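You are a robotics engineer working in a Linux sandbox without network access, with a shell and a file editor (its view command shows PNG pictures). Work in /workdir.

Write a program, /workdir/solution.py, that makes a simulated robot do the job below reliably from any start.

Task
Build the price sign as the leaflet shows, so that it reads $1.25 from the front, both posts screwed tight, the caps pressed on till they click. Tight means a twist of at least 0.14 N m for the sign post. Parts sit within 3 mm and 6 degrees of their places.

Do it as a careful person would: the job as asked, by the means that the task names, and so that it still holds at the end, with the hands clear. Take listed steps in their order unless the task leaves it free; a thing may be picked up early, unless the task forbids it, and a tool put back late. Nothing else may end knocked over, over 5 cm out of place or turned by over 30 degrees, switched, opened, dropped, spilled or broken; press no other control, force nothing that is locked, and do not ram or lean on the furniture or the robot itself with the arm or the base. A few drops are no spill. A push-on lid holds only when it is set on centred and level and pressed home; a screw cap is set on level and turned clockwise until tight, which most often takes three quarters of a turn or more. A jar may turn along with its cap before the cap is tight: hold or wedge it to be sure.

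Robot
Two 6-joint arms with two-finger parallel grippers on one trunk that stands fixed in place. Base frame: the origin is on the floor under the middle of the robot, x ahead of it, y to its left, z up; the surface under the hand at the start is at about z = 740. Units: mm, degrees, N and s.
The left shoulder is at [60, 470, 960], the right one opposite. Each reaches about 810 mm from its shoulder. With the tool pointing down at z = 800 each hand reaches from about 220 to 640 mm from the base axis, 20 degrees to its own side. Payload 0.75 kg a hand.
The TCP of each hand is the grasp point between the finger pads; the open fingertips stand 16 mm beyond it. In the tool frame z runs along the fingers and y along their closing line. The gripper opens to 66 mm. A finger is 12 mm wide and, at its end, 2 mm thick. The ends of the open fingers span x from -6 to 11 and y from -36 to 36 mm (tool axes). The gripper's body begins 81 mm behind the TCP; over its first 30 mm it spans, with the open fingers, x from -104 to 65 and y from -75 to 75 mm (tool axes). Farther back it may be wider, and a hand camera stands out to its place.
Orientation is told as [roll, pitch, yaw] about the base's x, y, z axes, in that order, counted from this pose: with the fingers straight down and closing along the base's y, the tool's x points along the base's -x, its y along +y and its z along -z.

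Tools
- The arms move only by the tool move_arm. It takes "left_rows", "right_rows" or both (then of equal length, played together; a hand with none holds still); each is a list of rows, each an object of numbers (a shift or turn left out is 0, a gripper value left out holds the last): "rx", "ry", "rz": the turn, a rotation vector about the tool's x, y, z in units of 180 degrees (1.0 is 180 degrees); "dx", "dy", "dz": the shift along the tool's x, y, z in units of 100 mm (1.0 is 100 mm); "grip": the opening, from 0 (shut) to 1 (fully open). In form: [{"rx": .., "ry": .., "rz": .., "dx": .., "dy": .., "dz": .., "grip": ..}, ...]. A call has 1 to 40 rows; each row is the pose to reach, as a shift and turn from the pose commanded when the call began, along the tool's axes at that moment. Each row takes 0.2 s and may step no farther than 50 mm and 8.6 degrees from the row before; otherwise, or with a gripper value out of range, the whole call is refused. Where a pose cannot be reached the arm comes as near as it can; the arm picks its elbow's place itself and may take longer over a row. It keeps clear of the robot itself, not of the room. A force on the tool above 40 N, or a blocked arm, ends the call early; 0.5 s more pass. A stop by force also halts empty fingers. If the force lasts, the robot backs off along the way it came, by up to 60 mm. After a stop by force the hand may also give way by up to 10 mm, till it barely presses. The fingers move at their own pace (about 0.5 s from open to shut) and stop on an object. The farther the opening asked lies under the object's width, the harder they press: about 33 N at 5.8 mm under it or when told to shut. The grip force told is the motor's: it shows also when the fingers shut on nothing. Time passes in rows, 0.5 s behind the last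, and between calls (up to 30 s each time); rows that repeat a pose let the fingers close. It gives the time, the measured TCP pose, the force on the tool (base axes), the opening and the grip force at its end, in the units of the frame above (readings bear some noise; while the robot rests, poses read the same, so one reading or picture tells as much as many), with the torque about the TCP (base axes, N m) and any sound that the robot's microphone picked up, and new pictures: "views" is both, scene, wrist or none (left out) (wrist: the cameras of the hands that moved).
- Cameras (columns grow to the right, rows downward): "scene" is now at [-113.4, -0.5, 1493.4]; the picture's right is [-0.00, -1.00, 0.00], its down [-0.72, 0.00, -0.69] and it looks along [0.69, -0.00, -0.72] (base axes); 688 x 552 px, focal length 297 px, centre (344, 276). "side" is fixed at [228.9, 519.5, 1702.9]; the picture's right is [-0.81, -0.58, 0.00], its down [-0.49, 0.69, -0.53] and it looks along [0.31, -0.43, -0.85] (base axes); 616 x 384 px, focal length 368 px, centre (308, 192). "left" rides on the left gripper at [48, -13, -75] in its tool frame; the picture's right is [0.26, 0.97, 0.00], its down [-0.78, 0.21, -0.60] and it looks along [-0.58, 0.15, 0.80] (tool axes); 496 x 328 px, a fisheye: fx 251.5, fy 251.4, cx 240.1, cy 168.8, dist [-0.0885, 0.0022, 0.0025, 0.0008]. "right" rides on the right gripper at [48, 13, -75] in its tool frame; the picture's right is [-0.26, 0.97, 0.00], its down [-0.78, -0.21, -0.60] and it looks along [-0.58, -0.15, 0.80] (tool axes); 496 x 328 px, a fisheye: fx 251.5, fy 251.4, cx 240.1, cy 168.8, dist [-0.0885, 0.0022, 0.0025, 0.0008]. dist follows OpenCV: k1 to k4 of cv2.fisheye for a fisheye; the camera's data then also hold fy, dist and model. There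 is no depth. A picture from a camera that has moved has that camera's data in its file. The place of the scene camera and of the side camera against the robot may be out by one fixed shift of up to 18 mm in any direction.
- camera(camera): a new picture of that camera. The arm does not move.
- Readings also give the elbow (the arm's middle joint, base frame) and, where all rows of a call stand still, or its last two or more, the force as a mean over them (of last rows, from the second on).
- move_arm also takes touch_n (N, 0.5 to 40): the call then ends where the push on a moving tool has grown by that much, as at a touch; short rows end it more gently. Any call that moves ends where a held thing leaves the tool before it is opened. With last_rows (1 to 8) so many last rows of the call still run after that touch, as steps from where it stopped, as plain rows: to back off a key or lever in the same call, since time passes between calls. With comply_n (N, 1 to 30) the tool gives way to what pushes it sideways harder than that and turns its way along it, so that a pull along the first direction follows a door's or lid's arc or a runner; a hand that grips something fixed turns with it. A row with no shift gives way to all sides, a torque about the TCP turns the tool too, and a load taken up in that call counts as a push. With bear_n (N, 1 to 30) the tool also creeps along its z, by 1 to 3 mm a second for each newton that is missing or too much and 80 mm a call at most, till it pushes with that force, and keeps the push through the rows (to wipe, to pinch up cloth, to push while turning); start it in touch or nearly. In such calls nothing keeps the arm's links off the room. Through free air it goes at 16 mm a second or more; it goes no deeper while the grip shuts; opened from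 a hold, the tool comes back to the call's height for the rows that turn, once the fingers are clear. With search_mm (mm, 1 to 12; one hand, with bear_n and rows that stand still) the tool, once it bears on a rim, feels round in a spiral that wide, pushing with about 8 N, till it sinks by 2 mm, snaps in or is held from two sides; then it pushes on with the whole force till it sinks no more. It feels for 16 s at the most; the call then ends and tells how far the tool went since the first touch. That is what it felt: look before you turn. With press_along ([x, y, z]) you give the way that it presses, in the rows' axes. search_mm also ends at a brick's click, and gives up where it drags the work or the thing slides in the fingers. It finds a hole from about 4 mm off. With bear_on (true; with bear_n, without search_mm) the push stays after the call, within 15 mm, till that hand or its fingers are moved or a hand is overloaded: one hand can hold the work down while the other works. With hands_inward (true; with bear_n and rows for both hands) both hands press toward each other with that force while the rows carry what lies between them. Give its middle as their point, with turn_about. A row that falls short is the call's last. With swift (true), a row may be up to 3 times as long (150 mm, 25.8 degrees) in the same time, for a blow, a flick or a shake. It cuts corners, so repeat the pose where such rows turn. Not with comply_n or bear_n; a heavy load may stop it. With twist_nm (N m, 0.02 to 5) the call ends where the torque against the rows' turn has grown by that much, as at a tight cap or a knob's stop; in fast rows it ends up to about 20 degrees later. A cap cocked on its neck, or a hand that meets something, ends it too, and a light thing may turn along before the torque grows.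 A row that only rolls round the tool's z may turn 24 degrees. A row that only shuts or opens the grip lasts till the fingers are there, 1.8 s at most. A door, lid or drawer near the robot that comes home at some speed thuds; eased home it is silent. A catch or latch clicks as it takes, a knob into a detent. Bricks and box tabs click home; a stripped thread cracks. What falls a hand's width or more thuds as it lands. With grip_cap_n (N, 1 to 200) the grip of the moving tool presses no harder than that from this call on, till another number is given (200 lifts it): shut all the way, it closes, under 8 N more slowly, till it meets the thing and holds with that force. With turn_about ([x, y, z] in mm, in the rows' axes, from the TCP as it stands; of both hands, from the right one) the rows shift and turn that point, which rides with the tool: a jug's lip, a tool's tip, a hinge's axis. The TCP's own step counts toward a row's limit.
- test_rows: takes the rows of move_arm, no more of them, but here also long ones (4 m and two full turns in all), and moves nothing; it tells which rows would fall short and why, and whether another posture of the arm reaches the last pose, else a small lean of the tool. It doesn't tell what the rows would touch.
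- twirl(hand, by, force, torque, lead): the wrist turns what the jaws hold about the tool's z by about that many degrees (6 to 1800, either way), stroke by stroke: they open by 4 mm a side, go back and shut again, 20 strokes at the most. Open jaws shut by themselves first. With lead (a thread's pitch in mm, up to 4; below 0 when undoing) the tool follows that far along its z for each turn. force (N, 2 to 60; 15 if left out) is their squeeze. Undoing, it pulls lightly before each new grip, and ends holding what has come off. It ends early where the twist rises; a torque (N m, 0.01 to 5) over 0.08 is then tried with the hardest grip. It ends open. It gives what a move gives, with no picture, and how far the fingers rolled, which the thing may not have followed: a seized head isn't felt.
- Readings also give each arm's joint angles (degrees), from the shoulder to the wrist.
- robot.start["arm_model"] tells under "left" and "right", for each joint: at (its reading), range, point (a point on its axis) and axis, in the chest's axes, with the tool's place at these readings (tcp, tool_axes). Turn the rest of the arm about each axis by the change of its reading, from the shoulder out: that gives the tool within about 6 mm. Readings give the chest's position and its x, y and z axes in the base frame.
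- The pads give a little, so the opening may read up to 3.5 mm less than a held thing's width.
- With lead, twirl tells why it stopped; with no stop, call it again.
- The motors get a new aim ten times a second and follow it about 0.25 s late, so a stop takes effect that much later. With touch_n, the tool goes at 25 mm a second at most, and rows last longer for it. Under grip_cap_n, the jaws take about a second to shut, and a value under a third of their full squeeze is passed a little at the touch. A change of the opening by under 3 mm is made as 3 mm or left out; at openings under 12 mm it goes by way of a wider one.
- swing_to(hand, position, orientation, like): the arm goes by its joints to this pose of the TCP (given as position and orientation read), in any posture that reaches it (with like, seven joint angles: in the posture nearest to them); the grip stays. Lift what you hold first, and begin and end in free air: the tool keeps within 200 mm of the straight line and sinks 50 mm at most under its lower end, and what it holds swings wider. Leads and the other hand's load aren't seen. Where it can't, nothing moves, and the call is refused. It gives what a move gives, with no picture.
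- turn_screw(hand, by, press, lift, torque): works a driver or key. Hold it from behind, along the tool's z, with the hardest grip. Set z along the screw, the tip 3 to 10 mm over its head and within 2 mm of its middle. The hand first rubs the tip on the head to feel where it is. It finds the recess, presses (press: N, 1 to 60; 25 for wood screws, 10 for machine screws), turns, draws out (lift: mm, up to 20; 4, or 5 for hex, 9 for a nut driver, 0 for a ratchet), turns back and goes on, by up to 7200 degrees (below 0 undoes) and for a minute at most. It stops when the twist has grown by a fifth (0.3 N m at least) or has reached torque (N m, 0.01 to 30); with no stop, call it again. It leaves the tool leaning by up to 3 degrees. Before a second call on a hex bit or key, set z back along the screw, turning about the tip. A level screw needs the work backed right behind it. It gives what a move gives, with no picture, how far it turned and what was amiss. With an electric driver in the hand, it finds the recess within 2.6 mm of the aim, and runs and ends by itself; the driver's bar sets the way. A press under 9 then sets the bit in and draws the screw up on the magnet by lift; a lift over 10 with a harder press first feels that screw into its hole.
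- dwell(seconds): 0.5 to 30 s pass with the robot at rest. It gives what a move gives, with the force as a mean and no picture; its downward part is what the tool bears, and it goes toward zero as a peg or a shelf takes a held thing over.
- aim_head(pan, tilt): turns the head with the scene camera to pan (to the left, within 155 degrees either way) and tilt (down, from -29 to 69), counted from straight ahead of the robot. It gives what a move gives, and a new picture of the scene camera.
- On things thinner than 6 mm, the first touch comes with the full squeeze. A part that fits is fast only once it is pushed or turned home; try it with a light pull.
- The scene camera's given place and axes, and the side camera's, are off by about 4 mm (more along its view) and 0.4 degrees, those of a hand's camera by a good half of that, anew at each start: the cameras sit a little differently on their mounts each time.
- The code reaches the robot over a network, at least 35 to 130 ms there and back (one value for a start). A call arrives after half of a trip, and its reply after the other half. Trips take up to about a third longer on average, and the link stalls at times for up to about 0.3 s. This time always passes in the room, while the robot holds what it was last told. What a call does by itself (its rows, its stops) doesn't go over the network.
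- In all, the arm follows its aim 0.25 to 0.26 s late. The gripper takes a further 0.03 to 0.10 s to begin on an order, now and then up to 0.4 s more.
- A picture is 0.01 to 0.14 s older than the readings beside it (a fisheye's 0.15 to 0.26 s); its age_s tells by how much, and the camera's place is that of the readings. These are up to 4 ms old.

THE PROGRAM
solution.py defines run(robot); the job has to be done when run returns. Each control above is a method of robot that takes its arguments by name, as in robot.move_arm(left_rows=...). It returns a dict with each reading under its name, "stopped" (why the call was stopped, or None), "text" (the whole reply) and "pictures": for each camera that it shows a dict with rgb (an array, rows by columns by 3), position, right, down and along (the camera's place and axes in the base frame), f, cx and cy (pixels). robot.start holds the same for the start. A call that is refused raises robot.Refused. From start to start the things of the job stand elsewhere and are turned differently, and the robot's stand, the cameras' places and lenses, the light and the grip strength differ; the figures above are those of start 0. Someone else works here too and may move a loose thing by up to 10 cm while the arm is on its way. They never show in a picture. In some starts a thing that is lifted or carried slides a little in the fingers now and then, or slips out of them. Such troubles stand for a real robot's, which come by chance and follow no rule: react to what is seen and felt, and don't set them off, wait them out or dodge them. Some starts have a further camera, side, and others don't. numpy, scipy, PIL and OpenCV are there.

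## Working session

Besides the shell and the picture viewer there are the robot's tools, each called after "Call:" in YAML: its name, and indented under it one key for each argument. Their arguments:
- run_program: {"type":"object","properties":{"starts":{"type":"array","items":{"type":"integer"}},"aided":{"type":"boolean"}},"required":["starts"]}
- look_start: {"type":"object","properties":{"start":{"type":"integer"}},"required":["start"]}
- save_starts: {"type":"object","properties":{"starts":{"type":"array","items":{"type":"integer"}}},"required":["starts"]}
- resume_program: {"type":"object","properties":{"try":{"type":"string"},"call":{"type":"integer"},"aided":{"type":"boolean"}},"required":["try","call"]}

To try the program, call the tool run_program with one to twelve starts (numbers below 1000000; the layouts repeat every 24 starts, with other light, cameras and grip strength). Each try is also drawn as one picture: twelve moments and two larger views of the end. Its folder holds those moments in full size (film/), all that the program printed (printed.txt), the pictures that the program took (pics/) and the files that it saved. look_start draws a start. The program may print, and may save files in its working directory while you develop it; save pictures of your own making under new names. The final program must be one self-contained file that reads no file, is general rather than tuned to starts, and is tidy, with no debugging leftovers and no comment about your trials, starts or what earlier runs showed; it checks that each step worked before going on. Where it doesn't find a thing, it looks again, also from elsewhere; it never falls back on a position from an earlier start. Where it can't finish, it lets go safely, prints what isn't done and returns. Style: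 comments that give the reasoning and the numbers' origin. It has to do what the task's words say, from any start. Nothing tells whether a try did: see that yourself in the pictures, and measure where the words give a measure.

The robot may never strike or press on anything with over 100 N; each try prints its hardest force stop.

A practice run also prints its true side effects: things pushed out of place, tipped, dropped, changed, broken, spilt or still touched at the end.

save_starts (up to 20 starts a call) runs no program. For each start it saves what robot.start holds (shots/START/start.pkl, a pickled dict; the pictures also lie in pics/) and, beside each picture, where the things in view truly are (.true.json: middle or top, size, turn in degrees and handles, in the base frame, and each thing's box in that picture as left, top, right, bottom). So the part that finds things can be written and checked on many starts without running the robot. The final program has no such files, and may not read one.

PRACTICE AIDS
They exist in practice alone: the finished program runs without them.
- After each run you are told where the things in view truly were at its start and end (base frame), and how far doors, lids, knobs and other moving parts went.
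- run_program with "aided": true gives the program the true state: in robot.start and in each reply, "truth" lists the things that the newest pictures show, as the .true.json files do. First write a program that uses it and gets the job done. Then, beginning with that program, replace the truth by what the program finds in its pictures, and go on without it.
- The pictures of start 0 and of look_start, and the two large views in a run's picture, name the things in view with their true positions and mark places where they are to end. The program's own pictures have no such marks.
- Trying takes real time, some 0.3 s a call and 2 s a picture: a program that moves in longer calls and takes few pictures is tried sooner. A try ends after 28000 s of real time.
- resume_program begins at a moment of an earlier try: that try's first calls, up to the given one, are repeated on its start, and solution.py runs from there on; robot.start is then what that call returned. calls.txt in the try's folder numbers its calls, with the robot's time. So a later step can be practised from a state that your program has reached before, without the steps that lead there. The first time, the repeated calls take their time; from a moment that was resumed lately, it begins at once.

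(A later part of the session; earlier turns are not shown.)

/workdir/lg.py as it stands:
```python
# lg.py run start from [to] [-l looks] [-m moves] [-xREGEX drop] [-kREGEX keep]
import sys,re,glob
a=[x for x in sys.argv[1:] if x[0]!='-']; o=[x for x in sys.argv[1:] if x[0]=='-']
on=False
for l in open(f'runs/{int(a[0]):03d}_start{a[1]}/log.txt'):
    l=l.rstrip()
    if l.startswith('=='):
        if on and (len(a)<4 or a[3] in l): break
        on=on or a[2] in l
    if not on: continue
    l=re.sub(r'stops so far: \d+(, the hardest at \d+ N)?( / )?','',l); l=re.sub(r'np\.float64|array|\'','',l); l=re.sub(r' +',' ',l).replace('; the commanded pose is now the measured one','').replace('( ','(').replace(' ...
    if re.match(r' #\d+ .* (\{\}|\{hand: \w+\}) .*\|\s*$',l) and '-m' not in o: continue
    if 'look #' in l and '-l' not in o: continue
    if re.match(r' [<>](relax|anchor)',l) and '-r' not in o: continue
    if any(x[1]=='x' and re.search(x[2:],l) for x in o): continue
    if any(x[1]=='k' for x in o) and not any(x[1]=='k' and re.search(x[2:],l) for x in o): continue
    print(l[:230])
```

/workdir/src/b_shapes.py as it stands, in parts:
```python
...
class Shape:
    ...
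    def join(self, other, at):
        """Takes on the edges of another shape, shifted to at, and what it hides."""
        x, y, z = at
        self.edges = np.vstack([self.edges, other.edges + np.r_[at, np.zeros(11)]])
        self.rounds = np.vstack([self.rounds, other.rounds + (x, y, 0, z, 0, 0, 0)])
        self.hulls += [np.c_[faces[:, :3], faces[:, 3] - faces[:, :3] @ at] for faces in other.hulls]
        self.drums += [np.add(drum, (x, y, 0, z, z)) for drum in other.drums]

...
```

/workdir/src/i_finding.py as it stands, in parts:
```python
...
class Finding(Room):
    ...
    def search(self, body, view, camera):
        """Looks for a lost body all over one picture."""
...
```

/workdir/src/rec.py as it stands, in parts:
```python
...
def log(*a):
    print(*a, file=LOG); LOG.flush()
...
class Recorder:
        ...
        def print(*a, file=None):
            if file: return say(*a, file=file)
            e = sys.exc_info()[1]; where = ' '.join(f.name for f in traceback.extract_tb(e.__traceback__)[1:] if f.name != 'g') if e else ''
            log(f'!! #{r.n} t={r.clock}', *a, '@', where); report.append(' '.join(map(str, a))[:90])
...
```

```bash
cd /workdir && python lg.py 022 84 'screwing on the right post' -l | head -70 | cut -c1-230
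```

```text
== screwing on the right post #120 t=192.7 cpu=35
 >take #120 t=192.7 (left, post, ([-1.73, 1., 93. ]), 330, 0, est [388.4 260. 812.9])
 look #123 l: stand 0.97/108 d2.0, base 0.76/105 d0.9, head 0.97/35 d0.3, foot 0.99/26 d0.2, cap 0.90/21 d0.9, post 0.80/106 d0.3, post 0.87/99 d0.8, cap 0.50/22 d0.5
 look #126 l: base 0.77/116 d0.4, stand 1.00/24 d0.2, head 0.92/23 d0.3, cap 1.00/26 d0.0, post 0.86/118 d0.3, post 0.89/120 d0.5, cap 0.57/30 d0.4
 <clasp #128 t=207.3 (post, 11.8, 32.4)
 look #131 l: base 0.76/125 d0.4, cap 0.86/35 d0.7, cap 1.00/24 d0.4, post* 0.44/120 d2.7
!! #131 t=210.3 screwing on the right post: the post is not where it was @ mount_post fetch_for fetch take check_hold confirm
 >get_clear #131 t=210.3 []
 look #134 l: base 0.78/125 d0.5, cap 0.96/24 d0.3, cap 0.69/29 d0.4, post* 0.48/107 d1.8
 look #135 r: Trail 0.95/108 d1.1
 >take #135 t=214.1 (left, post, ([-1.73, 1., 93. ]), 330, 0, est [386.7 261.6 863.5])
 look #137 l: base 0.77/128 d0.2, cap 0.79/29 d0.1, cap 1.00/25 d0.1, post* 0.48/105 d1.8
 <take #137 t=216.7 (11.8, [-0.46 0.00 -1.19 -0.00 -0.21 0.00])
 <watch #139 t=261.1 (([-117.41, -33.22, 101.19]), ([0.74, 0.19, -0.64]))
 look #141 l: stand 0.86/136 d1.6, base 1.00/110 d0.9, head 0.79/46 d0.5, foot 0.99/31 d0.1, post 0.85/49 d0.3, post* 0.47/115 d2.1
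 look #142 r: rack 0.75/243 d0.8, base 0.83/122 d1.2, Trail 0.98/58 d0.1, Grail 0.80/151 d0.1, tile 0.89/29 d0.3, post 0.87/25 d0.7, tile 0.61/38 d0.2, tile 0.78/34 d2.2, post* 0.56/86 d4.1
!! #143 t=266.0 screwing on the right post: the post ran into something @ mount_post bring
 >get_clear #143 t=266.0 []
 look #146 l: stand 0.92/143 d0.3, base 0.98/98 d0.3, head 0.92/61 d0.2, foot 0.95/35 d0.1, post 0.91/28 d0.2, post* 0.50/103 d8.0
 look #147 r: rack 0.74/230 d0.2, base 0.88/114 d0.3, Trail 0.92/47 d0.1, Grail 0.81/148 d0.1, tile 0.88/29 d0.1, tile 0.89/34 d0.4, post 0.80/23 d0.3, tile 0.76/37 d1.9, post* 0.68/93 d6.3
 >take #147 t=269.0 (left, post, ([-1.73, 1., 93. ]), 330, 0, est [435.3 41.7 880.2])
 look #149 l: stand 0.88/153 d0.5, base 0.98/103 d0.3, head 0.78/64 d0.3, foot 0.97/35 d0.0, post 0.88/29 d0.1, post* 0.51/105 d3.9
 <take #149 t=272.2 (11.6, [3.40 0.17 2.37 0.40 -5.90 0.02])
 <watch #151 t=276.9 (([-79.69, -47.54, 65.47]), ([0.77, 0.44, -0.47]))
 look #153 l: stand 0.86/131 d1.0, base 1.00/99 d0.3, head 0.79/43 d0.6, foot 0.96/32 d0.1, post 0.88/42 d0.1, post* 0.47/103 d3.8
 look #154 r: rack 0.83/270 d1.6, base 0.85/132 d0.9, Grail 0.79/77 d0.1, tile 0.97/47 d0.2, tile 0.78/45 d0.3, tile 0.83/30 d0.5, tile 0.86/21 d0.1, tile 0.94/27 d0.1, tile 0.96/23 d0.1, cap 1.00/17 d0.7, post 0.89/37 d0.2, post*
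 >enter #155 t=281.6 left post 13.8 5
 look #157 l: stand 0.83/125 d0.5, base 0.98/101 d0.4, head 0.74/36 d0.5, foot 0.96/28 d0.0, post 0.91/41 d0.1, post* 0.57/100 d4.0
 look #158 r: rack 0.88/269 d0.8, base 0.79/130 d0.2, Grail 0.78/77 d0.1, tile 0.95/47 d0.2, tile 0.78/46 d0.2, tile 0.75/29 d0.2, tile 0.89/19 d0.0, tile 0.96/25 d0.0, tile 0.96/24 d0.2, cap 1.00/18 d0.2, post 0.97/36 d0.2, post*
 check_hold #158 [-0.55 -1.81 19.58 -0.37 -0.07 0.31] sd [0.48 0.86 0.28] F [1.6, -1.2, 9.8] w 11.6
 slide #159 [-0.95 -1.25 19.64 0.06 0.14 0.45] sd F [7.3, -5.7, 7.3] w 11.6
 slide #160 [-2.38 -0.74 18.31 0.12 0.58 -0.02] sd F [-1.0, 1.4, 18.0] w 11.8
 look #162 l: stand 0.83/125 d0.8, base 0.98/95 d0.5, head 0.91/33 d0.4, foot 1.00/31 d0.1, post 0.81/40 d0.1, post* 0.52/104 d0.7
 look #163 r: rack 0.88/275 d0.4, base 0.76/132 d0.1, Grail 0.78/75 d0.1, tile 0.96/45 d0.2, tile 0.77/42 d0.3, tile 0.71/30 d0.3, tile 0.91/20 d0.0, tile 0.96/27 d0.0, tile 0.90/24 d0.1, cap 1.00/17 d0.2, post 0.84/39 d0.2, post*
 check_hold #163 [-0.60 -1.84 19.41 -0.39 -0.19 0.10] sd [0.46 0.84 0.29] F [-5.1, 5.8, 17.2] w 11.6
 slide #164 [-0.48 -2.06 19.85 -0.29 -0.02 0.19] sd F [13.1, -12.9, -1.6] w 11.6
 look #166 l: stand 0.90/124 d0.8, base 0.98/96 d0.2, head 0.90/30 d0.2, foot 1.00/31 d0.1, post 0.82/42 d0.1, post* 0.51/110 d2.3
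 look #167 r: rack 0.87/275 d0.8, base 0.79/133 d0.5, Grail 0.78/77 d0.0, tile 0.92/48 d0.1, tile 0.81/43 d0.2, tile 0.72/29 d0.2, tile 0.86/21 d0.0, tile 0.93/28 d0.0, tile 0.96/24 d0.0, cap 1.00/18 d0.1, post 0.91/39 d0.1, post*
 check_hold #167 [-0.57 -2.79 19.56 -0.66 -0.02 0.18] sd [0.45 0.81 0.28] F [11.5, -12.4, -3.0] w 11.6
 slide #168 [-2.35 -1.78 19.28 -0.44 0.55 -0.03] sd F [4.0, -3.5, 2.8] w 11.6
 slide #169 [-6.76 0.04 18.80 0.57 1.35 0.25] sd F [3.3, -3.3, 16.3] w 11.6
 look #171 l: stand 0.85/131 d0.6, base 0.98/96 d0.2, head 0.89/29 d0.3, foot 0.95/34 d0.1, post 0.93/38 d0.0, post* 0.48/96 d4.1
 look #172 r: rack 0.91/278 d0.5, base 0.78/134 d0.2, Grail 0.78/76 d0.0, tile 0.92/46 d0.1, tile 0.76/43 d0.2, tile 0.71/29 d0.3, tile 0.91/21 d0.1, tile 0.93/28 d0.1, tile 0.96/25 d0.0, cap 1.00/17 d0.2, post 0.95/40 d0.1, post*
 check_hold #172 [-1.77 -2.96 19.44 -1.16 -2.02 0.29] sd [0.44 0.77 0.26] F [3.0, -3.0, 16.8] w 11.6
 slide #173 [-0.32 -3.42 19.97 -0.06 0.04 0.07] sd F [10.6, -10.7, -2.9] w 11.6
 look #175 l: stand 0.83/137 d0.8, base 0.95/103 d0.3, head 0.74/25 d0.6, foot 1.00/32 d0.1, post 0.81/37 d0.1, post* 0.77/97 d13.0
 look #176 r: rack 0.91/274 d0.8, base 0.90/110 d0.2, Grail 0.78/74 d0.0, tile 0.95/46 d0.1, tile 0.79/44 d0.1, tile 0.79/29 d0.3, tile 0.85/20 d0.0, tile 0.93/27 d0.0, tile 0.95/22 d0.0, cap 1.00/18 d0.1, post 0.92/38 d0.1, post*
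 check_hold #176 [0.22 -0.30 5.34 1.01 0.28 -0.11] sd [0.18 0.22 0.19] F [9.4, -8.9, -3.9] w 11.6
 slide #177 [2.27 1.26 18.38 0.41 -0.19 0.14] sd F [1.1, -1.4, -6.3] w 11.6
 look #179 l: stand 0.88/121 d1.2, base 0.91/113 d0.3, head 0.89/33 d0.3, foot 0.96/25 d0.0, post 0.74/38 d0.1, post* 0.81/100 d1.7
 look #180 r: rack 0.89/274 d0.5, base 0.88/128 d0.1, Grail 0.76/78 d0.1, tile 0.93/46 d0.2, tile 0.72/44 d0.2, tile 0.75/28 d0.3, tile 0.87/21 d0.1, tile 0.92/28 d0.0, tile 0.96/24 d0.0, cap 1.00/18 d0.1, post 0.93/40 d0.1, post*
 check_hold #180 [0.62 2.74 18.75 0.88 0.25 0.13] sd [0.17 0.21 0.18] F [1.7, -0.9, -6.1] w 11.6
 slide #181 [2.74 -1.02 12.64 -0.33 -0.49 -0.03] sd F [-6.9, 6.7, -0.4] w 11.6
 slide #182 [-0.74 1.01 12.97 0.06 0.20 0.06] sd F [7.9, -8.2, 5.1] w 11.6
 look #184 l: stand 0.93/122 d0.4, base 0.96/112 d0.2, head 0.93/33 d0.2, foot 0.95/25 d0.1, post 0.75/39 d0.1, post* 0.81/93 d3.9
 look #185 r: rack 0.89/276 d0.6, base 0.87/115 d0.1, Grail 0.78/75 d0.0, tile 0.97/45 d0.1, tile 0.80/44 d0.2, tile 0.79/28 d0.2, tile 0.85/20 d0.0, tile 0.95/27 d0.0, tile 0.96/23 d0.0, cap 1.00/18 d0.1, post 0.89/38 d0.1, post*
 check_hold #185 [3.01 -0.40 12.98 -0.68 -1.86 0.13] sd [0.17 0.21 0.20] F [7.9, -6.6, 4.2] w 11.6
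 nudge #186 [-0.29 -0.72 3.88 0.20 -0.14 0.10] sd F [-2.7, 0.0, 2.7] w 11.8
 look #188 l: stand 0.90/125 d0.3, base 0.95/119 d0.5, head 0.92/28 d0.3, foot 0.99/29 d0.2, post 0.85/38 d0.0, post* 0.85/93 d0.9
 look #189 r: rack 0.89/277 d1.1, base 0.91/107 d0.1, Grail 0.79/75 d0.1, tile 0.96/48 d0.2, tile 0.81/45 d0.2, tile 0.88/26 d0.1, tile 0.88/21 d0.0, tile 0.95/28 d0.0, tile 0.88/23 d0.0, cap 1.00/17 d0.1, post 0.91/37 d0.1, post*
 check_hold #189 [0.30 -0.41 3.98 0.28 -0.40 0.12] sd [0.17 0.21 0.18] F [-3.7, 3.3, 2.7] w 11.6
 <roll #193 t=322.7 (160, (160.1), None, ([435.23, 53.9, 871.53]), 38.6)
 look #195 l: base 0.88/296 d1.2, Trail 0.98/32 d0.6, post 0.89/141 d0.4
 look #196 r: base 0.93/223 d0.5, rack 0.89/276 d0.7, Grail 0.79/76 d0.0, tile 0.98/47 d0.1, tile 0.79/44 d0.2, tile 0.81/29 d0.2, tile 0.85/20 d0.1, tile 0.91/27 d0.0, tile 0.94/23 d0.0, cap 1.00/18 d0.0, post 0.91/36 d0.0, post 
 <clasp #198 t=329.9 (post, 11.6, 33.0)
 #199 t=333.9 move_arm left {twist_nm: 0.1} -> p[437.4, 40.8, 854.6] F[0.4, 0.7, 2.2] T[-0.22, -0.19, 0.04] w11.6 |
 <roll #199 t=333.9 (-164, (-163.7), None, ([436.25, 49.36, 852.11]), 11.6)
 <roll #202 t=339.6 (160, (160.1), None, ([435.76, 50.04, 850.94]), 38.6)
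 look #204 l: base 0.87/320 d0.5, stand 1.00/14 d0.4, cap 1.00/15 d0.4, post 0.79/190 d1.0
 look #205 r: base 0.92/205 d0.7, rack 0.89/270 d1.1, Grail 0.79/77 d0.1, tile 0.96/48 d0.2, tile 0.83/46 d0.2, tile 0.83/25 d0.1, tile 0.89/19 d0.0, tile 0.94/26 d0.0, tile 0.96/22 d0.1, cap 1.00/17 d0.1, post 0.88/37 d0.1, post Exception ignored on flushing sys.stdout:
BrokenPipeError: [Errno 32] Broken pipe
```

```bash
cd /workdir && cat src/f_belief.py && cat t41.py && python t41.py 022_start84 126 131 142 176
```

```text
# ---------------------------------------------------------------------------
# The belief: one Kalman filter over the arms' errors, the cameras' mounts and all parts' places.
# Every picture corrects them together, so a held part is known well against its target even
# though the arm itself is millimetres and degrees from where it reads.
# ---------------------------------------------------------------------------

def transfer(T):
    """The matrix that turns a small shift and turn of a frame into that of a frame at T in it."""
    R, arm = T[:3, :3].T, np.radians(np.cross(np.eye(3), T[:3, 3]).T)
    return np.block([[R, R @ arm], [np.zeros((3, 3)), R]])


def sigmas(shift, angle):
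    return np.r_[np.broadcast_to(shift, 3), np.broadcast_to(angle, 3)]


def spread_about(frame, sigma):
    """The covariance, in a body's axes, of shifts and turns of so many mm and degrees about a frame in it."""
    A = transfer(inverse(frame))
    return A @ np.diag(np.square(sigma)) @ A.T


# A fit of a body to a picture: the share of its outline that lies on edges, how many pixels were searched,
# how far it moved for that, and its covariances against the camera.
Match = collections.namedtuple("Match", "share outline reach moved prior after slack")


class Body:
    """A rigid thing whose place counts from its parent: another body, an arm, or the room (None)."""

    def __init__(self, kind, place, parent=None):
        self.kind, self.place, self.parent = kind, place, parent
        self.shape = SHAPES.get(kind)
        self.slots = self.play = None  # play: the mm and degrees by which it can move once it is fitted
        self.lost = self.checked = False

    @property
    def pose(self):
        return self.place if self.parent is None else self.parent.pose @ self.place

    @property
    def missing(self):
        return self.lost or isinstance(self.parent, Body) and self.parent.missing

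    def slope(self, size):
        """How its pose, in its own axes, changes with the filter's state."""
        J = np.zeros((6, size)) if self.parent is None else transfer(self.place) @ self.parent.slope(size)
        J[:, self.slots] += np.eye(6)
        return J

    def correct(self, step):
        self.place = self.place @ nudge(step)

    def rides_on(self, other):
        return self is other or self.parent is other or isinstance(self.parent, Body) and self.parent.rides_on(other)


class Belief:
    def __init__(self):
        self.frames = []
        self.spread = np.zeros((0, 0))

    def add(self, frame, sigma):
        n = len(self.spread)
        frame.slots = slice(n, n + len(sigma))
        self.spread = np.pad(self.spread, (0, len(sigma)))
        self.spread[frame.slots, frame.slots] = np.diag(np.square(sigma))
        self.frames.append(frame)
        return frame

    def slope(self, body, base=None):
        """How the body's pose against base changes with the state."""
        J = body.slope(len(self.spread))
        if base is not None:
            J = J - transfer(inverse(base.pose) @ body.pose) @ base.slope(len(self.spread))
        return J

    def doubt(self, body, base=None):
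        J = self.slope(body, base)
        return J @ self.spread @ J.T

    def correct(self, step):
        for frame in self.frames:
            frame.correct(step[frame.slots])

    def rewrite(self, slots, rows, sigma):
        """The states in slots become rows @ state, with fresh noise."""
        F = np.eye(len(self.spread))
        F[slots] = rows
        self.spread = F @ self.spread @ F.T
        self.spread[slots, slots] += np.diag(np.square(sigma))

    def loosen(self, body, spread):
        self.spread[body.slots, body.slots] += spread

    def attach(self, body, parent, sigma=np.zeros(6)):
        """Hands the body to another parent where it is."""
        rows = self.slope(body, parent)
        body.place, body.parent = body.pose if parent is None else inverse(parent.pose) @ body.pose, parent
        body.play = None
        self.rewrite(body.slots, rows, sigma)

    def put(self, body, parent, place, sigma):
        """Forgets where the body was: it is at place on parent."""
        body.place, body.parent, body.lost, body.play = place, parent, False, None
        self.rewrite(body.slots, 0.0, sigma)

    def pin(self, body, place, play):
        """The body is fitted to its parent, so it helps to place the cameras and cannot drift off."""
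        self.put(body, body.parent, place, play)
        body.play = play

    def match(self, view, camera, body, hiders, slack=0.0, shape=None, trueness=0.1):
        """Fits a body's edges to a picture, allowing for the further covariance slack. The shape is true to
        so many mm, which no number of pictures improves. Gives None if too little of it is in view."""
        shape, back = shape or body.shape, inverse(camera.pose)
        place = start = back @ body.pose
        hiders = [(solid, back @ where) for solid, where in hiders]
        outline = Outline(view, shape, place, hiders)
        fewest = 9 if body.kind == "cap" else 14
        if len(outline.pixels) < fewest:
            return None
        prior = self.doubt(body, camera) + slack + np.diag(sigmas(trueness, 0.8 * trueness) ** 2)
        wander = np.sqrt(np.sum(outline.slope @ prior * outline.slope, 1))
        widest = int(np.clip(3 * np.percentile(wander, 90) + 2, 4, 60))
        for reach in [widest] * (1 + (widest > 16)) + [10] * (widest > 10) + [4, 3]:
            moved = gap(start, place)
            outline = Outline(view, shape, place, hiders).search(reach)
            if len(outline.pixels) < fewest - 3:
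                return None
            data = outline.slope, outline.offsets, outline.weights
            first = best_start(*data, -moved, prior, EDGE_NOISE) if reach > 4 else np.zeros(6)
            step, after, _ = settle(*data, -moved, prior, first, (2, 1.4, 1, 0.8, 0.8), EDGE_NOISE)
            place = place @ nudge(step)
        outline, moved = Outline(view, shape, place, hiders).search(3), gap(start, place)
        believable = moved @ np.linalg.solve(prior, moved) < 7 ** 2
        return Match(outline.found() * believable, outline, widest, moved, prior, after, slack)

    def accept(self, match, camera, body):
        self.loosen(body, match.slack)
        gain = self.spread @ self.slope(body, camera).T @ np.linalg.inv(match.prior)
        self.spread -= gain @ (match.prior - match.after) @ gain.T
        self.spread = (self.spread + self.spread.T) / 2
        self.correct(gain @ match.moved)


import sys, cv2, numpy as np
from dev import sheet
d=sys.argv[1]; ims=[]
import glob
for n in sys.argv[2:]:
    f=glob.glob(f'runs/{d}/dbg/{int(n):04d}_*.jpg')[0]; im=cv2.imread(f); cv2.putText(im,f.split('/')[-1],(5,20),0,.7,(255,255,255),2); ims.append(im)
sheet(ims,2)
```

View /workdir/v/a.png

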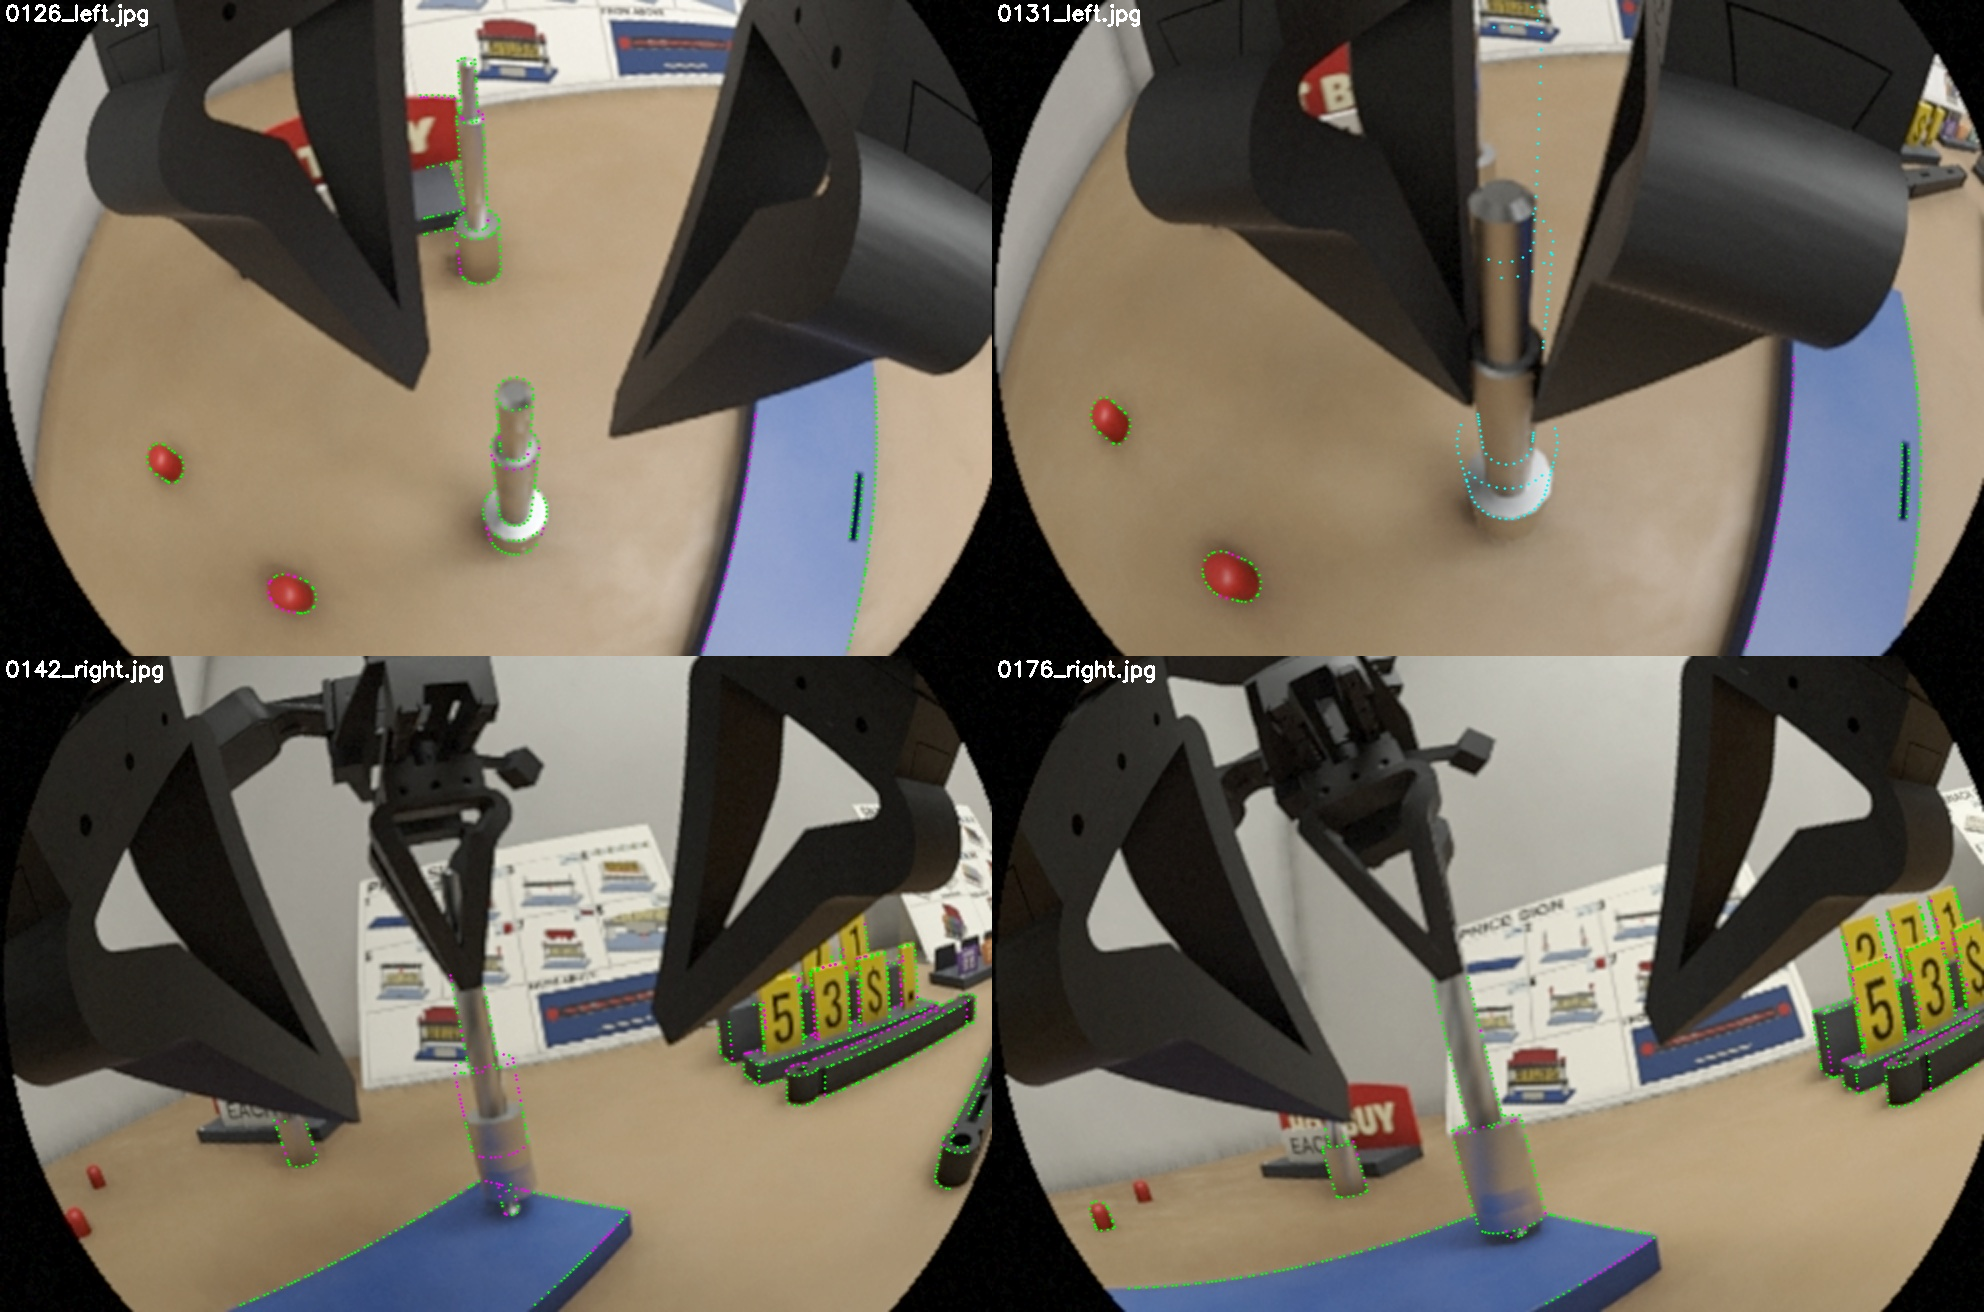

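```bash
cd /workdir && cat > t91.py <<'E'
import re,glob,collections
for f in sorted(glob.glob('runs/01[68]_*/log.txt')+glob.glob('runs/02*/log.txt')):
    ev=[]
    for l in open(f):
        if ' look #' not in l: continue
        for m in re.finditer(r'(\w+)\* ([\d.]+)/(\d+) d([\d.]+)',l):
            if (float(m[4])>5 and float(m[2])>.6): ev.append('%s%s:%s/d%.0f'%(re.search(r'#\d+',l)[0],m[1],m[2],float(m[4])))
            elif float(m[2])<.52 and int(m[3])>40 and m[1] not in('cap',): ev.append('%s%s:%s'%(re.search(r'#\d+',l)[0],m[1],m[2]))
    if ev: print(f[5:16],len(ev),' '.join(ev[:9]))
E
python t91.py | cut -c1-260
```

```text
016_start24 8 #408tile:0.25 #412tile:0.35 #440tile:0.46 #508tile:0.39 #541tile:0.31 #545tile:0.48 #855head:0.81/d9 #861head:0.92/d8
016_start25 5 #494tile:0.22 #535tile:0.34 #568pt:0.29 #603tile:0.49 #637tile:0.49
016_start27 3 #513tile:0.09 #523tile:0.45 #617tile:0.96/d5
016_start30 6 #400tile:0.20 #432tile:0.49 #455tile:0.22 #465tile:0.47 #490pt:0.48 #522tile:0.31
016_start32 3 #665pt:0.28 #699tile:0.17 #720tile:0.32
016_start34 6 #370tile:0.44 #416tile:0.27 #420tile:0.49 #450pt:0.27 #484tile:0.38 #528tile:0.40
016_start36 5 #545tile:0.44 #556tile:0.51 #582tile:0.11 #650tile:0.29 #682tile:0.18
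016_start38 8 #428tile:0.40 #463pt:0.36 #565Grail:0.51 #569Grail:0.47 #868head:0.73/d8 #875head:0.95/d10 #919head:0.91/d11 #924head:0.75/d13
016_start41 2 #408tile:0.49 #534tile:0.47
016_start45 9 #647pt:0.51 #654pt:0.36 #658pt:0.51 #664pt:0.40 #668pt:0.38 #675pt:0.39 #679pt:0.48 #686pt:0.35 #702pt:0.10
016_start47 8 #74post:0.49 #80post:0.49 #90post:0.81/d7 #94post:0.72/d6 #453tile:0.36 #487tile:0.21 #523pt:0.14 #557tile:0.18
018_start50 3 #579Grail:0.93/d7 #1279tile:0.97/d5 #1854head:0.92/d7
018_start54 5 #375Grail:0.67/d5 #1908head:0.84/d7 #1909head:0.91/d8 #1980head:0.86/d8 #1981head:0.94/d10
018_start55 10 #81post:0.45 #85post:0.47 #95post:0.48 #111post:0.51 #127post:0.45 #142post:0.42 #150post:0.50 #158post:0.39 #174post:0.76/d9
018_start57 1 #1882head:0.93/d9
018_start58 3 #179post:0.51 #442tile:0.92/d11 #1452head:0.90/d6
018_start59 2 #1193pt:0.38 #1207pt:0.50
020_start61 2 #348Trail:0.51 #776foot:0.83/d8
020_start62 13 #559Grail:0.46 #563Grail:0.49 #568Grail:0.51 #680head:0.88/d8 #681head:0.96/d8 #686head:0.87/d7 #687head:0.95/d6 #690head:0.89/d6 #691head:0.99/d7
020_start63 7 #747head:0.88/d15 #775head:0.94/d7 #778head:0.90/d7 #779head:0.73/d6 #788head:0.93/d5 #791head:0.89/d5 #792head:0.92/d6
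020_start64 4 #417Trail:0.83/d7 #821head:0.92/d10 #827head:0.92/d12 #833head:0.82/d5
020_start65 1 #622tile:0.97/d6
020_start66 14 #506Trail:0.49 #510Trail:0.49 #593tile:0.28 #629tile:0.46 #794Grail:0.43 #798Grail:0.44 #803Grail:0.46 #907head:0.88/d6 #1091head:0.41
020_start67 1 #498tile:1.00/d5
020_start68 13 #677head:0.89/d11 #682head:0.94/d9 #687head:0.88/d7 #688head:0.85/d8 #691head:0.89/d8 #692head:0.72/d5 #702head:0.83/d6 #705head:0.90/d7 #715head:0.87/d6
020_start69 9 #712head:0.81/d11 #713head:0.90/d8 #857head:0.88/d5 #925foot:0.33 #928foot:0.37 #934foot:0.34 #955foot:0.48 #957foot:0.48 #1054foot:0.36
020_start70 6 #713head:0.87/d8 #714head:0.94/d8 #719head:0.91/d7 #720head:0.94/d6 #724head:0.96/d6 #725head:0.94/d6
020_start71 1 #698head:0.97/d5
021_start72 1 #701head:0.98/d11
021_start73 1 #626tile:0.97/d5
021_start74 1 #153post:0.77/d7
021_start78 2 #324Grail:0.84/d5 #491tile:0.46
021_start80 2 #557tile:0.00 #924head:0.45
021_start83 1 #782head:0.90/d7
022_start84 18 #131post:0.44 #134post:0.48 #137post:0.48 #141post:0.47 #146post:0.50 #147post:0.68/d6 #149post:0.51 #153post:0.47 #166post:0.51
022_start87 1 #888foot:0.80/d6
```

```bash
cd /workdir && cat dev.py && sed -n 60,144p src/rec.py | cut -c1-260 && sed -n 95,191p src/c_view.py
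```

```text
import pickle, zlib, glob, sys, json, time
import numpy as np
np.set_printoptions(precision=2, suppress=True, linewidth=200)
def source(upto='zz'):
    return ''.join(open(f).read() for f in sorted(glob.glob('/workdir/src/[a-z]_*.py')) if f.split('/')[-1] < upto)
def loadlog(d):
    return pickle.loads(zlib.decompress(open(d + '/log.pkz', 'rb').read()))
def draw(view, outlines, scale=2, gamma=0.7, crop=None):
    import cv2
    im = (255 * (view.rgb[..., ::-1] / 255) ** gamma).astype(np.uint8)
    im[~view.usable] = (im[~view.usable] * 0.6 + np.array([40, 0, 40])).astype(np.uint8)
    im = cv2.resize(im, None, fx=scale, fy=scale, interpolation=cv2.INTER_CUBIC)
    for o in outlines:
        ok = (o.weights * (np.abs(o.offsets) < 1.0)).max(1) > 0.15 if hasattr(o, 'weights') and len(o.pixels) else np.ones(len(o.pixels), bool)
        for p, g in zip(o.pixels, ok):
            cv2.circle(im, tuple(np.round(((p + .5) * scale - .5) * 16).astype(int)), 12, (0, 255, 0) if g else (255, 0, 255), -1, cv2.LINE_AA, 4)
    if crop is not None:
        x, y, w, h = crop; im = im[int(y * scale):int((y + h) * scale), int(x * scale):int((x + w) * scale)]
    return im
def sheet(ims, cols, out='/workdir/v/a.png'):
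    import cv2
    H = max(i.shape[0] for i in ims); W = max(i.shape[1] for i in ims)
    ims = [cv2.copyMakeBorder(i, 0, H - i.shape[0], 0, W - i.shape[1], 0) for i in ims]
    while len(ims) % cols: ims.append(np.zeros_like(ims[0]))
    cv2.imwrite(out, np.vstack([np.hstack(ims[i:i + cols]) for i in range(0, len(ims), cols)]))
def scatter(x, y, xl=None, yl=None, c=None, title='', W=260, H=300, line=False):
    import cv2
    x, y = np.asarray(x, float), np.asarray(y, float); xl = xl or (x.min(), x.max() + 1e-9); yl = yl or (y.min(), y.max() + 1e-9)
    im = np.full((H, W, 3), 255, np.uint8); P = lambda a, b: (int((a - xl[0]) / (xl[1] - xl[0]) * (W - 1)), int((yl[1] - b) / (yl[1] - yl[0]) * (H - 1)))
    def ticks(l): st = 10 ** np.floor(np.log10((l[1] - l[0]) / 2)); st *= 1 if (l[1] - l[0]) / st < 9 else 2 if (l[1] - l[0]) / st < 15 else 5; return np.arange(np.ceil(l[0] / st), l[1] / st) * st
    for t in ticks(xl): cv2.line(im, P(t, yl[0]), P(t, yl[1]), (225,) * 3 if abs(t) > 1e-9 else (150,) * 3); cv2.putText(im, '%g' % t, (P(t, 0)[0] + 1, H - 3), 0, .33, (0, 0, 0))
    for t in ticks(yl): cv2.line(im, P(xl[0], t), P(xl[1], t), (225,) * 3 if abs(t) > 1e-9 else (150,) * 3); cv2.putText(im, '%g' % t, (2, P(0, t)[1] - 1), 0, .33, (0, 0, 0))
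    c = np.zeros(len(x)) if c is None else np.asarray(c, float); c = cv2.applyColorMap((255 * (c - c.min()) / (np.ptp(c) + 1e-9)).astype(np.uint8)[None], cv2.COLORMAP_JET)[0]
    for a, b, k in zip(x, y, c): cv2.circle(im, P(a, b), 2, tuple(int(v) for v in k), -1)
    if line: cv2.polylines(im, [np.array([P(a, b) for a, b in zip(x, y)])], False, (0, 0, 0))
    cv2.putText(im, title, (30, 12), 0, .4, (0, 0, 0)); cv2.rectangle(im, (0, 0), (W - 1, H - 1), (0, 0, 0)); return im
def stream(d):
    """records (name, kw, reply, n) of a run's log.pk; pictures stay PNG until pic()"""
    with open(d + '/log.pk', 'rb') as f:
        while True:
            try: yield pickle.load(f)
            except (EOFError, pickle.UnpicklingError): return
def pic(p):
    import cv2
    return dict(p, rgb=cv2.imdecode(p['rgb'], 1))
def dev_load(robot, blob):
    class U(pickle.Unpickler):
        def persistent_load(self, k): return globals()[k[1]] if k[0] == 'g' else SHAPES[k[1]] if k[0] == 's' else robot if k[0] == 'r' else []
    return U(io.BytesIO(blob)).load()
def trace(cls, name, before=None, after=None):
    f = getattr(cls, name)
    def say(mark, self, g, *a, **k):
        try: log(f' {mark}{name} #{self.robot.n} t={self.robot.clock}', g(self, *a, **k))
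        except Exception as e: log('trace failed', name, repr(e))
    def g(self, *a, **k):
        if before: say('>', self, before, *a, **k)
        out = f(self, *a, **k)
        if after: say('<', self, after, out, *a, **k)
        return out
    setattr(cls, name, g)
def truth_of(R, part, far=30):
    c = carry(part.pose, (part.shape.low + part.shape.high) / 2); key = part.kind.split()[-1]
    ts = [(n, t) for n, t in R.robot.truth.values() if length(np.array(t['centre']) - c) < far and t['name'].endswith(key)]
    if not ts: return f'est {c.round(1)}'
    n, t = max(ts, key=lambda x: (x[0], -length(np.array(x[1]['centre']) - c)))
    return f"est {c.round(1)} true@{n} {t['centre']} yaw {t['yaw']} tilt {t['tilt']}"
def f2(v): return '[' + ' '.join('%.2f' % x for x in np.ravel(v)) + ']'
def dev_patch():
    study0, picture0, enter0 = Room.study, Room.picture, Fitting.enter
    def study(self, view, camera):
        t = time.process_time(); r = self.robot; name = getattr(camera.parent, 'hand', 'scene'); n = getattr(view, 'n', r.n)
        if KEEP_BELIEFS: r.note('before', (n, name, zlib.compress(dev_pickle(self), 1)))
        out = study0(self, view, camera)
        log(f'    look #{n} {name[0]}:', ', '.join(f'{SHORT.get(b.kind, b.kind)}{"*" * isinstance(b.parent, Arm)} {m.share:.2f}/{len(m.outline.pixels)} d{length(m.moved[:3]):.1f}' for b, m in out.items()))
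        os.makedirs('dbg', exist_ok=True); cv2.imwrite(f'dbg/{n:04d}_{name}.jpg', dev_draw(view, [(m.outline, m.share >= SEEN) for m in out.values()]))
        r.note('look', (n, name, dev_state(self)))
        return out
    def picture(self, arm):
        v = picture0(self, arm); v.n = self.robot.n; return v
    def enter(self, arm, seat, rim, depth, *a, **k):
        SEAT[:] = [seat]; log(f' >enter #{self.robot.n} t={self.robot.clock}', arm.hand, arm.held.kind, rim, depth)
        try: return enter0(self, arm, seat, rim, depth, *a, **k)
        finally: SEAT.clear()
    Room.study, Room.picture, Fitting.enter = study, picture, enter
    def wrap_it(f, name):
        def g(self, a, *x, **k):
            out = f(self, a, *x, **k)
            if SEAT and a.held: log(f'     {"nudge" if k.get("push") is not None else "slide" if name == "follow" else name} #{self.robot.n}', f2(SEAT[0].miss(a.held)), 'sd', f2(np.sqrt(np.diag(self.belief.doubt(a.held, SEAT[0].parent)))[:3]) if name == 'check
            return out
        return g
    for name, cls in (('follow', Rig), ('check_hold', Handling)): setattr(cls, name, wrap_it(getattr(cls, name), name))
    trace(Siting, 'pull', lambda R, b, st, sp: (int(sp[0, 0]), st[0], st[-1], len(st)), lambda R, o, b, st, sp: (o, state_of(b.pose)))
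    trace(Finding, 'search', None, lambda R, o, b, v, c: (b.kind, o, truth_of(R, b) if o else ''))
    trace(Finding, 'peer', lambda R, p, *a: p)
    trace(Finding, 'read_tiles', None, lambda R, o, r: {k: (t.place[0, 3].round(), t.place[1, 3].round()) for k, t in o.items()})
    trace(Handling, 'take', lambda R, a, p, g: (a.hand, p.kind, g.point, g.yaw, g.pitch, truth_of(R, p)), lambda R, o, a, p, g: (a.opening, f2(gap(pose(), p.place @ g.place))))
    trace(Handling, 'set_down', lambda R, a, g, p: (a.hand, a.held.kind, state_of(p)))
    trace(Handling, 'clasp', None, lambda R, o, a, g, w: (w, a.opening, R.reply[a.hand + '_grasp_force']))
    trace(Building, 'roll', None, lambda R, o, a, to, **k: (round(to), a.q[5].round(1), o, a.pose[:3, 3], a.opening))
    trace(Building, 'foot_grip', None, lambda R, o, p, t: (o[0].hand, o[1].yaw, o[1].pitch, truth_of(R, p), dict((k.kind, round(v)) for k, v in R.turned.items() if k is p)))
    trace(Fitting, 'watch', None, lambda R, o, w, t, p: (R.other(w).pose[:3, 3] - p, R.other(w).pose[:3, 2]))
    trace(Fitting, 'is_home', None, lambda R, o, p, s: (p.kind, o, f2(s.miss(p)), truth_of(R, p)))
    trace(Fitting, 'press', lambda R, a, f: (a.hand, f, a.pose[:3, 3], R.reply[a.hand + '_contact_force']), lambda R, o, a, f: (o, a.pose[:3, 3]))
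    trace(Fitting, 'press_on', lambda R, p, x, f: (p.kind, x, f))
    trace(Rig, 'relax', lambda R, a: (a.hand, a.q, 'F', R.reply[a.hand + '_contact_force'], 'T', R.reply[a.hand + '_torque'], 'w', a.opening))
    trace(Rig, 'anchor', lambda R, a: (a.hand, a.q), lambda R, o, a: a.q)
    trace(Job, 'get_clear', lambda R: [(b.kind, b.pose[:3, 3].round()) for b in R.bodies if b.lost])
SEAT, KEEP_BELIEFS, RESUME = [], True, None
def dev_main(limit=1400, tries=3, skip=(), last=None):
    def run(robot):
        global TRIES, print
        TRIES = tries; dev_patch(); r = Recorder(robot, RESUME[0] if RESUME else 0, limit); report = []; say = print
        def print(*a, file=None):
            if file: return say(*a, file=file)
            e = sys.exc_info()[1]; where = ' '.join(f.name for f in traceback.extract_tb(e.__traceback__)[1:] if f.name != 'g') if e else ''
            log(f'!! #{r.n} t={r.clock}', *a, '@', where); report.append(' '.join(map(str, a))[:90])
        try:
            R = dev_load(r, RESUME[1]) if RESUME else Job(r)
            for i, (name, step) in enumerate(R.steps()):
                if i < getattr(R, 'dev_step', 0) or any(s in name for s in skip): continue
                R.dev_step = i; dev_dump(R, name); log(f'== {name} #{r.n} t={r.clock} cpu={time.process_time():.0f}')
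                if not R.attempt(name, step):
                    report.append('FAILED ' + name); log('FAILED', name)
                    if i < 4 or any(a.held for a in R.arms.values()): break
                if last and last in name: break
            log(f'== finish #{r.n} t={r.clock}'); R.finish()
            for b in R.bodies: log('   end', b.kind, f2(gap(R.base.pose, b.pose)), truth_of(R, b))
        except Exception as e: log(traceback.format_exc()); report.append('EXC ' + repr(e)[:100])
        say(f't={r.clock}', '; '.join(report))
    return run
        # Pixels along the normal for each mm and degree that the shape moves in its own axes.
        slope = np.stack([np.sum((view.project(P + axis * 0.1) - self.pixels) * self.normal, 1) * 10
                          for axis in place[:3, :3].T], 1)
        self.slope = np.c_[slope, np.radians(np.cross(self.points, slope))]

    def search(self, reach):
        """For each sample the four likeliest edges within reach pixels: offsets and weights."""
        n, view = len(self.pixels), self.view
        self.offsets, self.weights = np.zeros((n, 4)), np.zeros((n, 4))
        if not n:
            return self
        steps = np.arange(-reach - 3.5, reach + 3.6, 0.5)
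        line = self.pixels[:, None] + steps[None, :, None] * self.normal[:, None]
        side = (self.normal[:, ::-1] * (1, -1))[:, None]
        light = sum(view.sample(view.light, line + k * side) for k in (-1.2, 0, 1.2)) / 3

        def at(values, by):
            """The values so many pixels outward of each place that is tried for the edge."""
            return values[:, 6 + round(2 * by):len(steps) - 6 + round(2 * by)]

        before, middle, after = (length(at(light, by + 0.5) - at(light, by - 0.5)) for by in (-0.5, 0, 0.5))
        colour = light ** (1 / GAMMA)
        contrast = length(at(colour, 0.5) - at(colour, -0.5)) / np.sqrt(3)
        curve = np.minimum(before - 2 * middle + after, -1e-6)
        offsets = steps[6:-6] + np.clip((before - after) / (4 * curve), -0.25, 0.25)
        weights = ramp(contrast / np.sqrt((at(colour, -1.5) + at(colour, 1.5)).mean(2) / 2 + 25), 0.12, 0.7)
        weights *= (middle >= before) & (middle > after) & view.sees(at(line, 0).reshape(-1, 2)).reshape(n, -1)
        # A bright background washes the colour out of a rim, so the stuff may show only farther in.
        trait = traits(colour)
        weights *= np.maximum(self._agreement(at(trait, -1.5), at(trait, 1.5)),
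                              self._agreement(at(trait, -3), at(trait, 1.5)) * 0.6 * (self.kind == 0)[:, None])
        best = np.argsort(-weights, axis=1)[:, :4]
        self.offsets, self.weights = np.take_along_axis(offsets, best, 1), np.take_along_axis(weights, best, 1)
        return self

    def found(self):
        """The share of the samples that lie on an edge. Creases, which the light may hide, count less;
        a long thing that fits but for its ends lies elsewhere."""
        counts = np.where(self.kind == 0, 1.0, 0.2)
        hit = ramp((self.weights * (np.abs(self.offsets) < 1.0)).max(1), 0.05, 0.25)
        share, ends = hit @ counts / max(counts.sum(), 1.0), counts * (unit(self.slope[:, :3])[:, 0] ** 2 > 0.4)
        return float(min(share, hit @ ends / ends.sum() + 0.25) if ends.sum() > 8 else share)

    def _agreement(self, inside, outside):
        """How well the traits on both sides of an edge suit the sample's stuff and kind."""
        stuff, kind = self.stuff[:, None], self.kind[:, None]
        own_in, own_out = (np.take_along_axis(t, stuff[..., None], 2)[..., 0] for t in (inside, outside))
        # Per stuff: the trait's value from which it is that stuff, and its drop at a clear outline.
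        start = np.array([0.0, 0.25, 0.06, -5.0, 4.0, -9.0, -1.75])[stuff]
        width = np.array([0.12, 0.15, 0.08, 0.35, 0.4, 1.0, 0.12])[stuff]
        drop = np.array([0.12, 0.15, 0.1, 0.25, 0.2, 1.0, 0.1])[stuff]
        is_in, is_out = ramp(own_in, start, start + width), ramp(own_out, start, start + width)
        outline = np.where(stuff == CHROME, 0.7, is_in * (0.15 + 0.85 * ramp(own_in - own_out, 0.2 * drop, drop)))
        crease = 0.5 * is_in * is_out
        hole = is_in * ramp(outside[..., DARK] - inside[..., DARK], 0.05, 0.25)
        return np.choose(kind, [outline, crease, hole])


CLUTTER = 0.08  # the weight of "no edge of mine is here"
EDGE_NOISE = 0.9  # pixels; about twice an edge's scatter, as neighbouring samples err alike


def edge_likelihood(offsets, weights, moved, sigma):
    return weights * np.exp(-0.5 * ((offsets - moved[..., None]) / sigma) ** 2)


def settle(slope, offsets, weights, mean, spread, start, sigmas, noise):
    """Expectation-maximisation: the step x, drawn from (mean, spread), that puts the samples on edges.
    Gives x, its covariance and a score."""
    x, prior = start, np.linalg.inv(spread)
    for sigma in sigmas:
        like = edge_likelihood(offsets, weights, slope @ x, sigma)
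        share = like / (CLUTTER + like.sum(1, keepdims=True)) / max(noise, sigma) ** 2
        firmness = prior + (slope * share.sum(1)[:, None]).T @ slope
        x = np.linalg.solve(firmness, prior @ mean + slope.T @ (share * offsets).sum(1))
    like = edge_likelihood(offsets, weights, slope @ x, sigmas[-1])
    # Neighbouring samples are not independent, so the evidence is counted at a third.
    score = np.log1p(like.sum(1) / CLUTTER).sum() / 3 - 0.5 * (x - mean) @ prior @ (x - mean)
    return x, np.linalg.inv(firmness), score


def best_start(slope, offsets, weights, mean, spread, noise, tries=2500):
    """The best of many random steps from the prior, each of the most promising ones settled first."""
    rng = np.random.default_rng(0)
    steps = rng.standard_normal((tries, len(spread))) * rng.uniform(0.3, 1.3, (tries, 1))
    root = np.linalg.cholesky(spread)
    steps[0] = np.linalg.solve(root, -mean)
    penalty = 0.5 * np.sum(steps ** 2, 1)
    steps = mean + steps @ root.T
    few = rng.permutation(len(slope))[:160]
    like = edge_likelihood(offsets[few], weights[few], steps @ slope[few].T, 2.5).sum(2)
    scores = np.log1p(like / CLUTTER).sum(1) / 3 - penalty
    results = [settle(slope, offsets, weights, mean, spread, steps[i], (3, 2.5, 2, 1.5, 1.2, 1, 0.8, 0.8), noise)
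               for i in {0, *np.argsort(-scores)[:12]}]
    return max(results, key=lambda result: result[2])[0]
```

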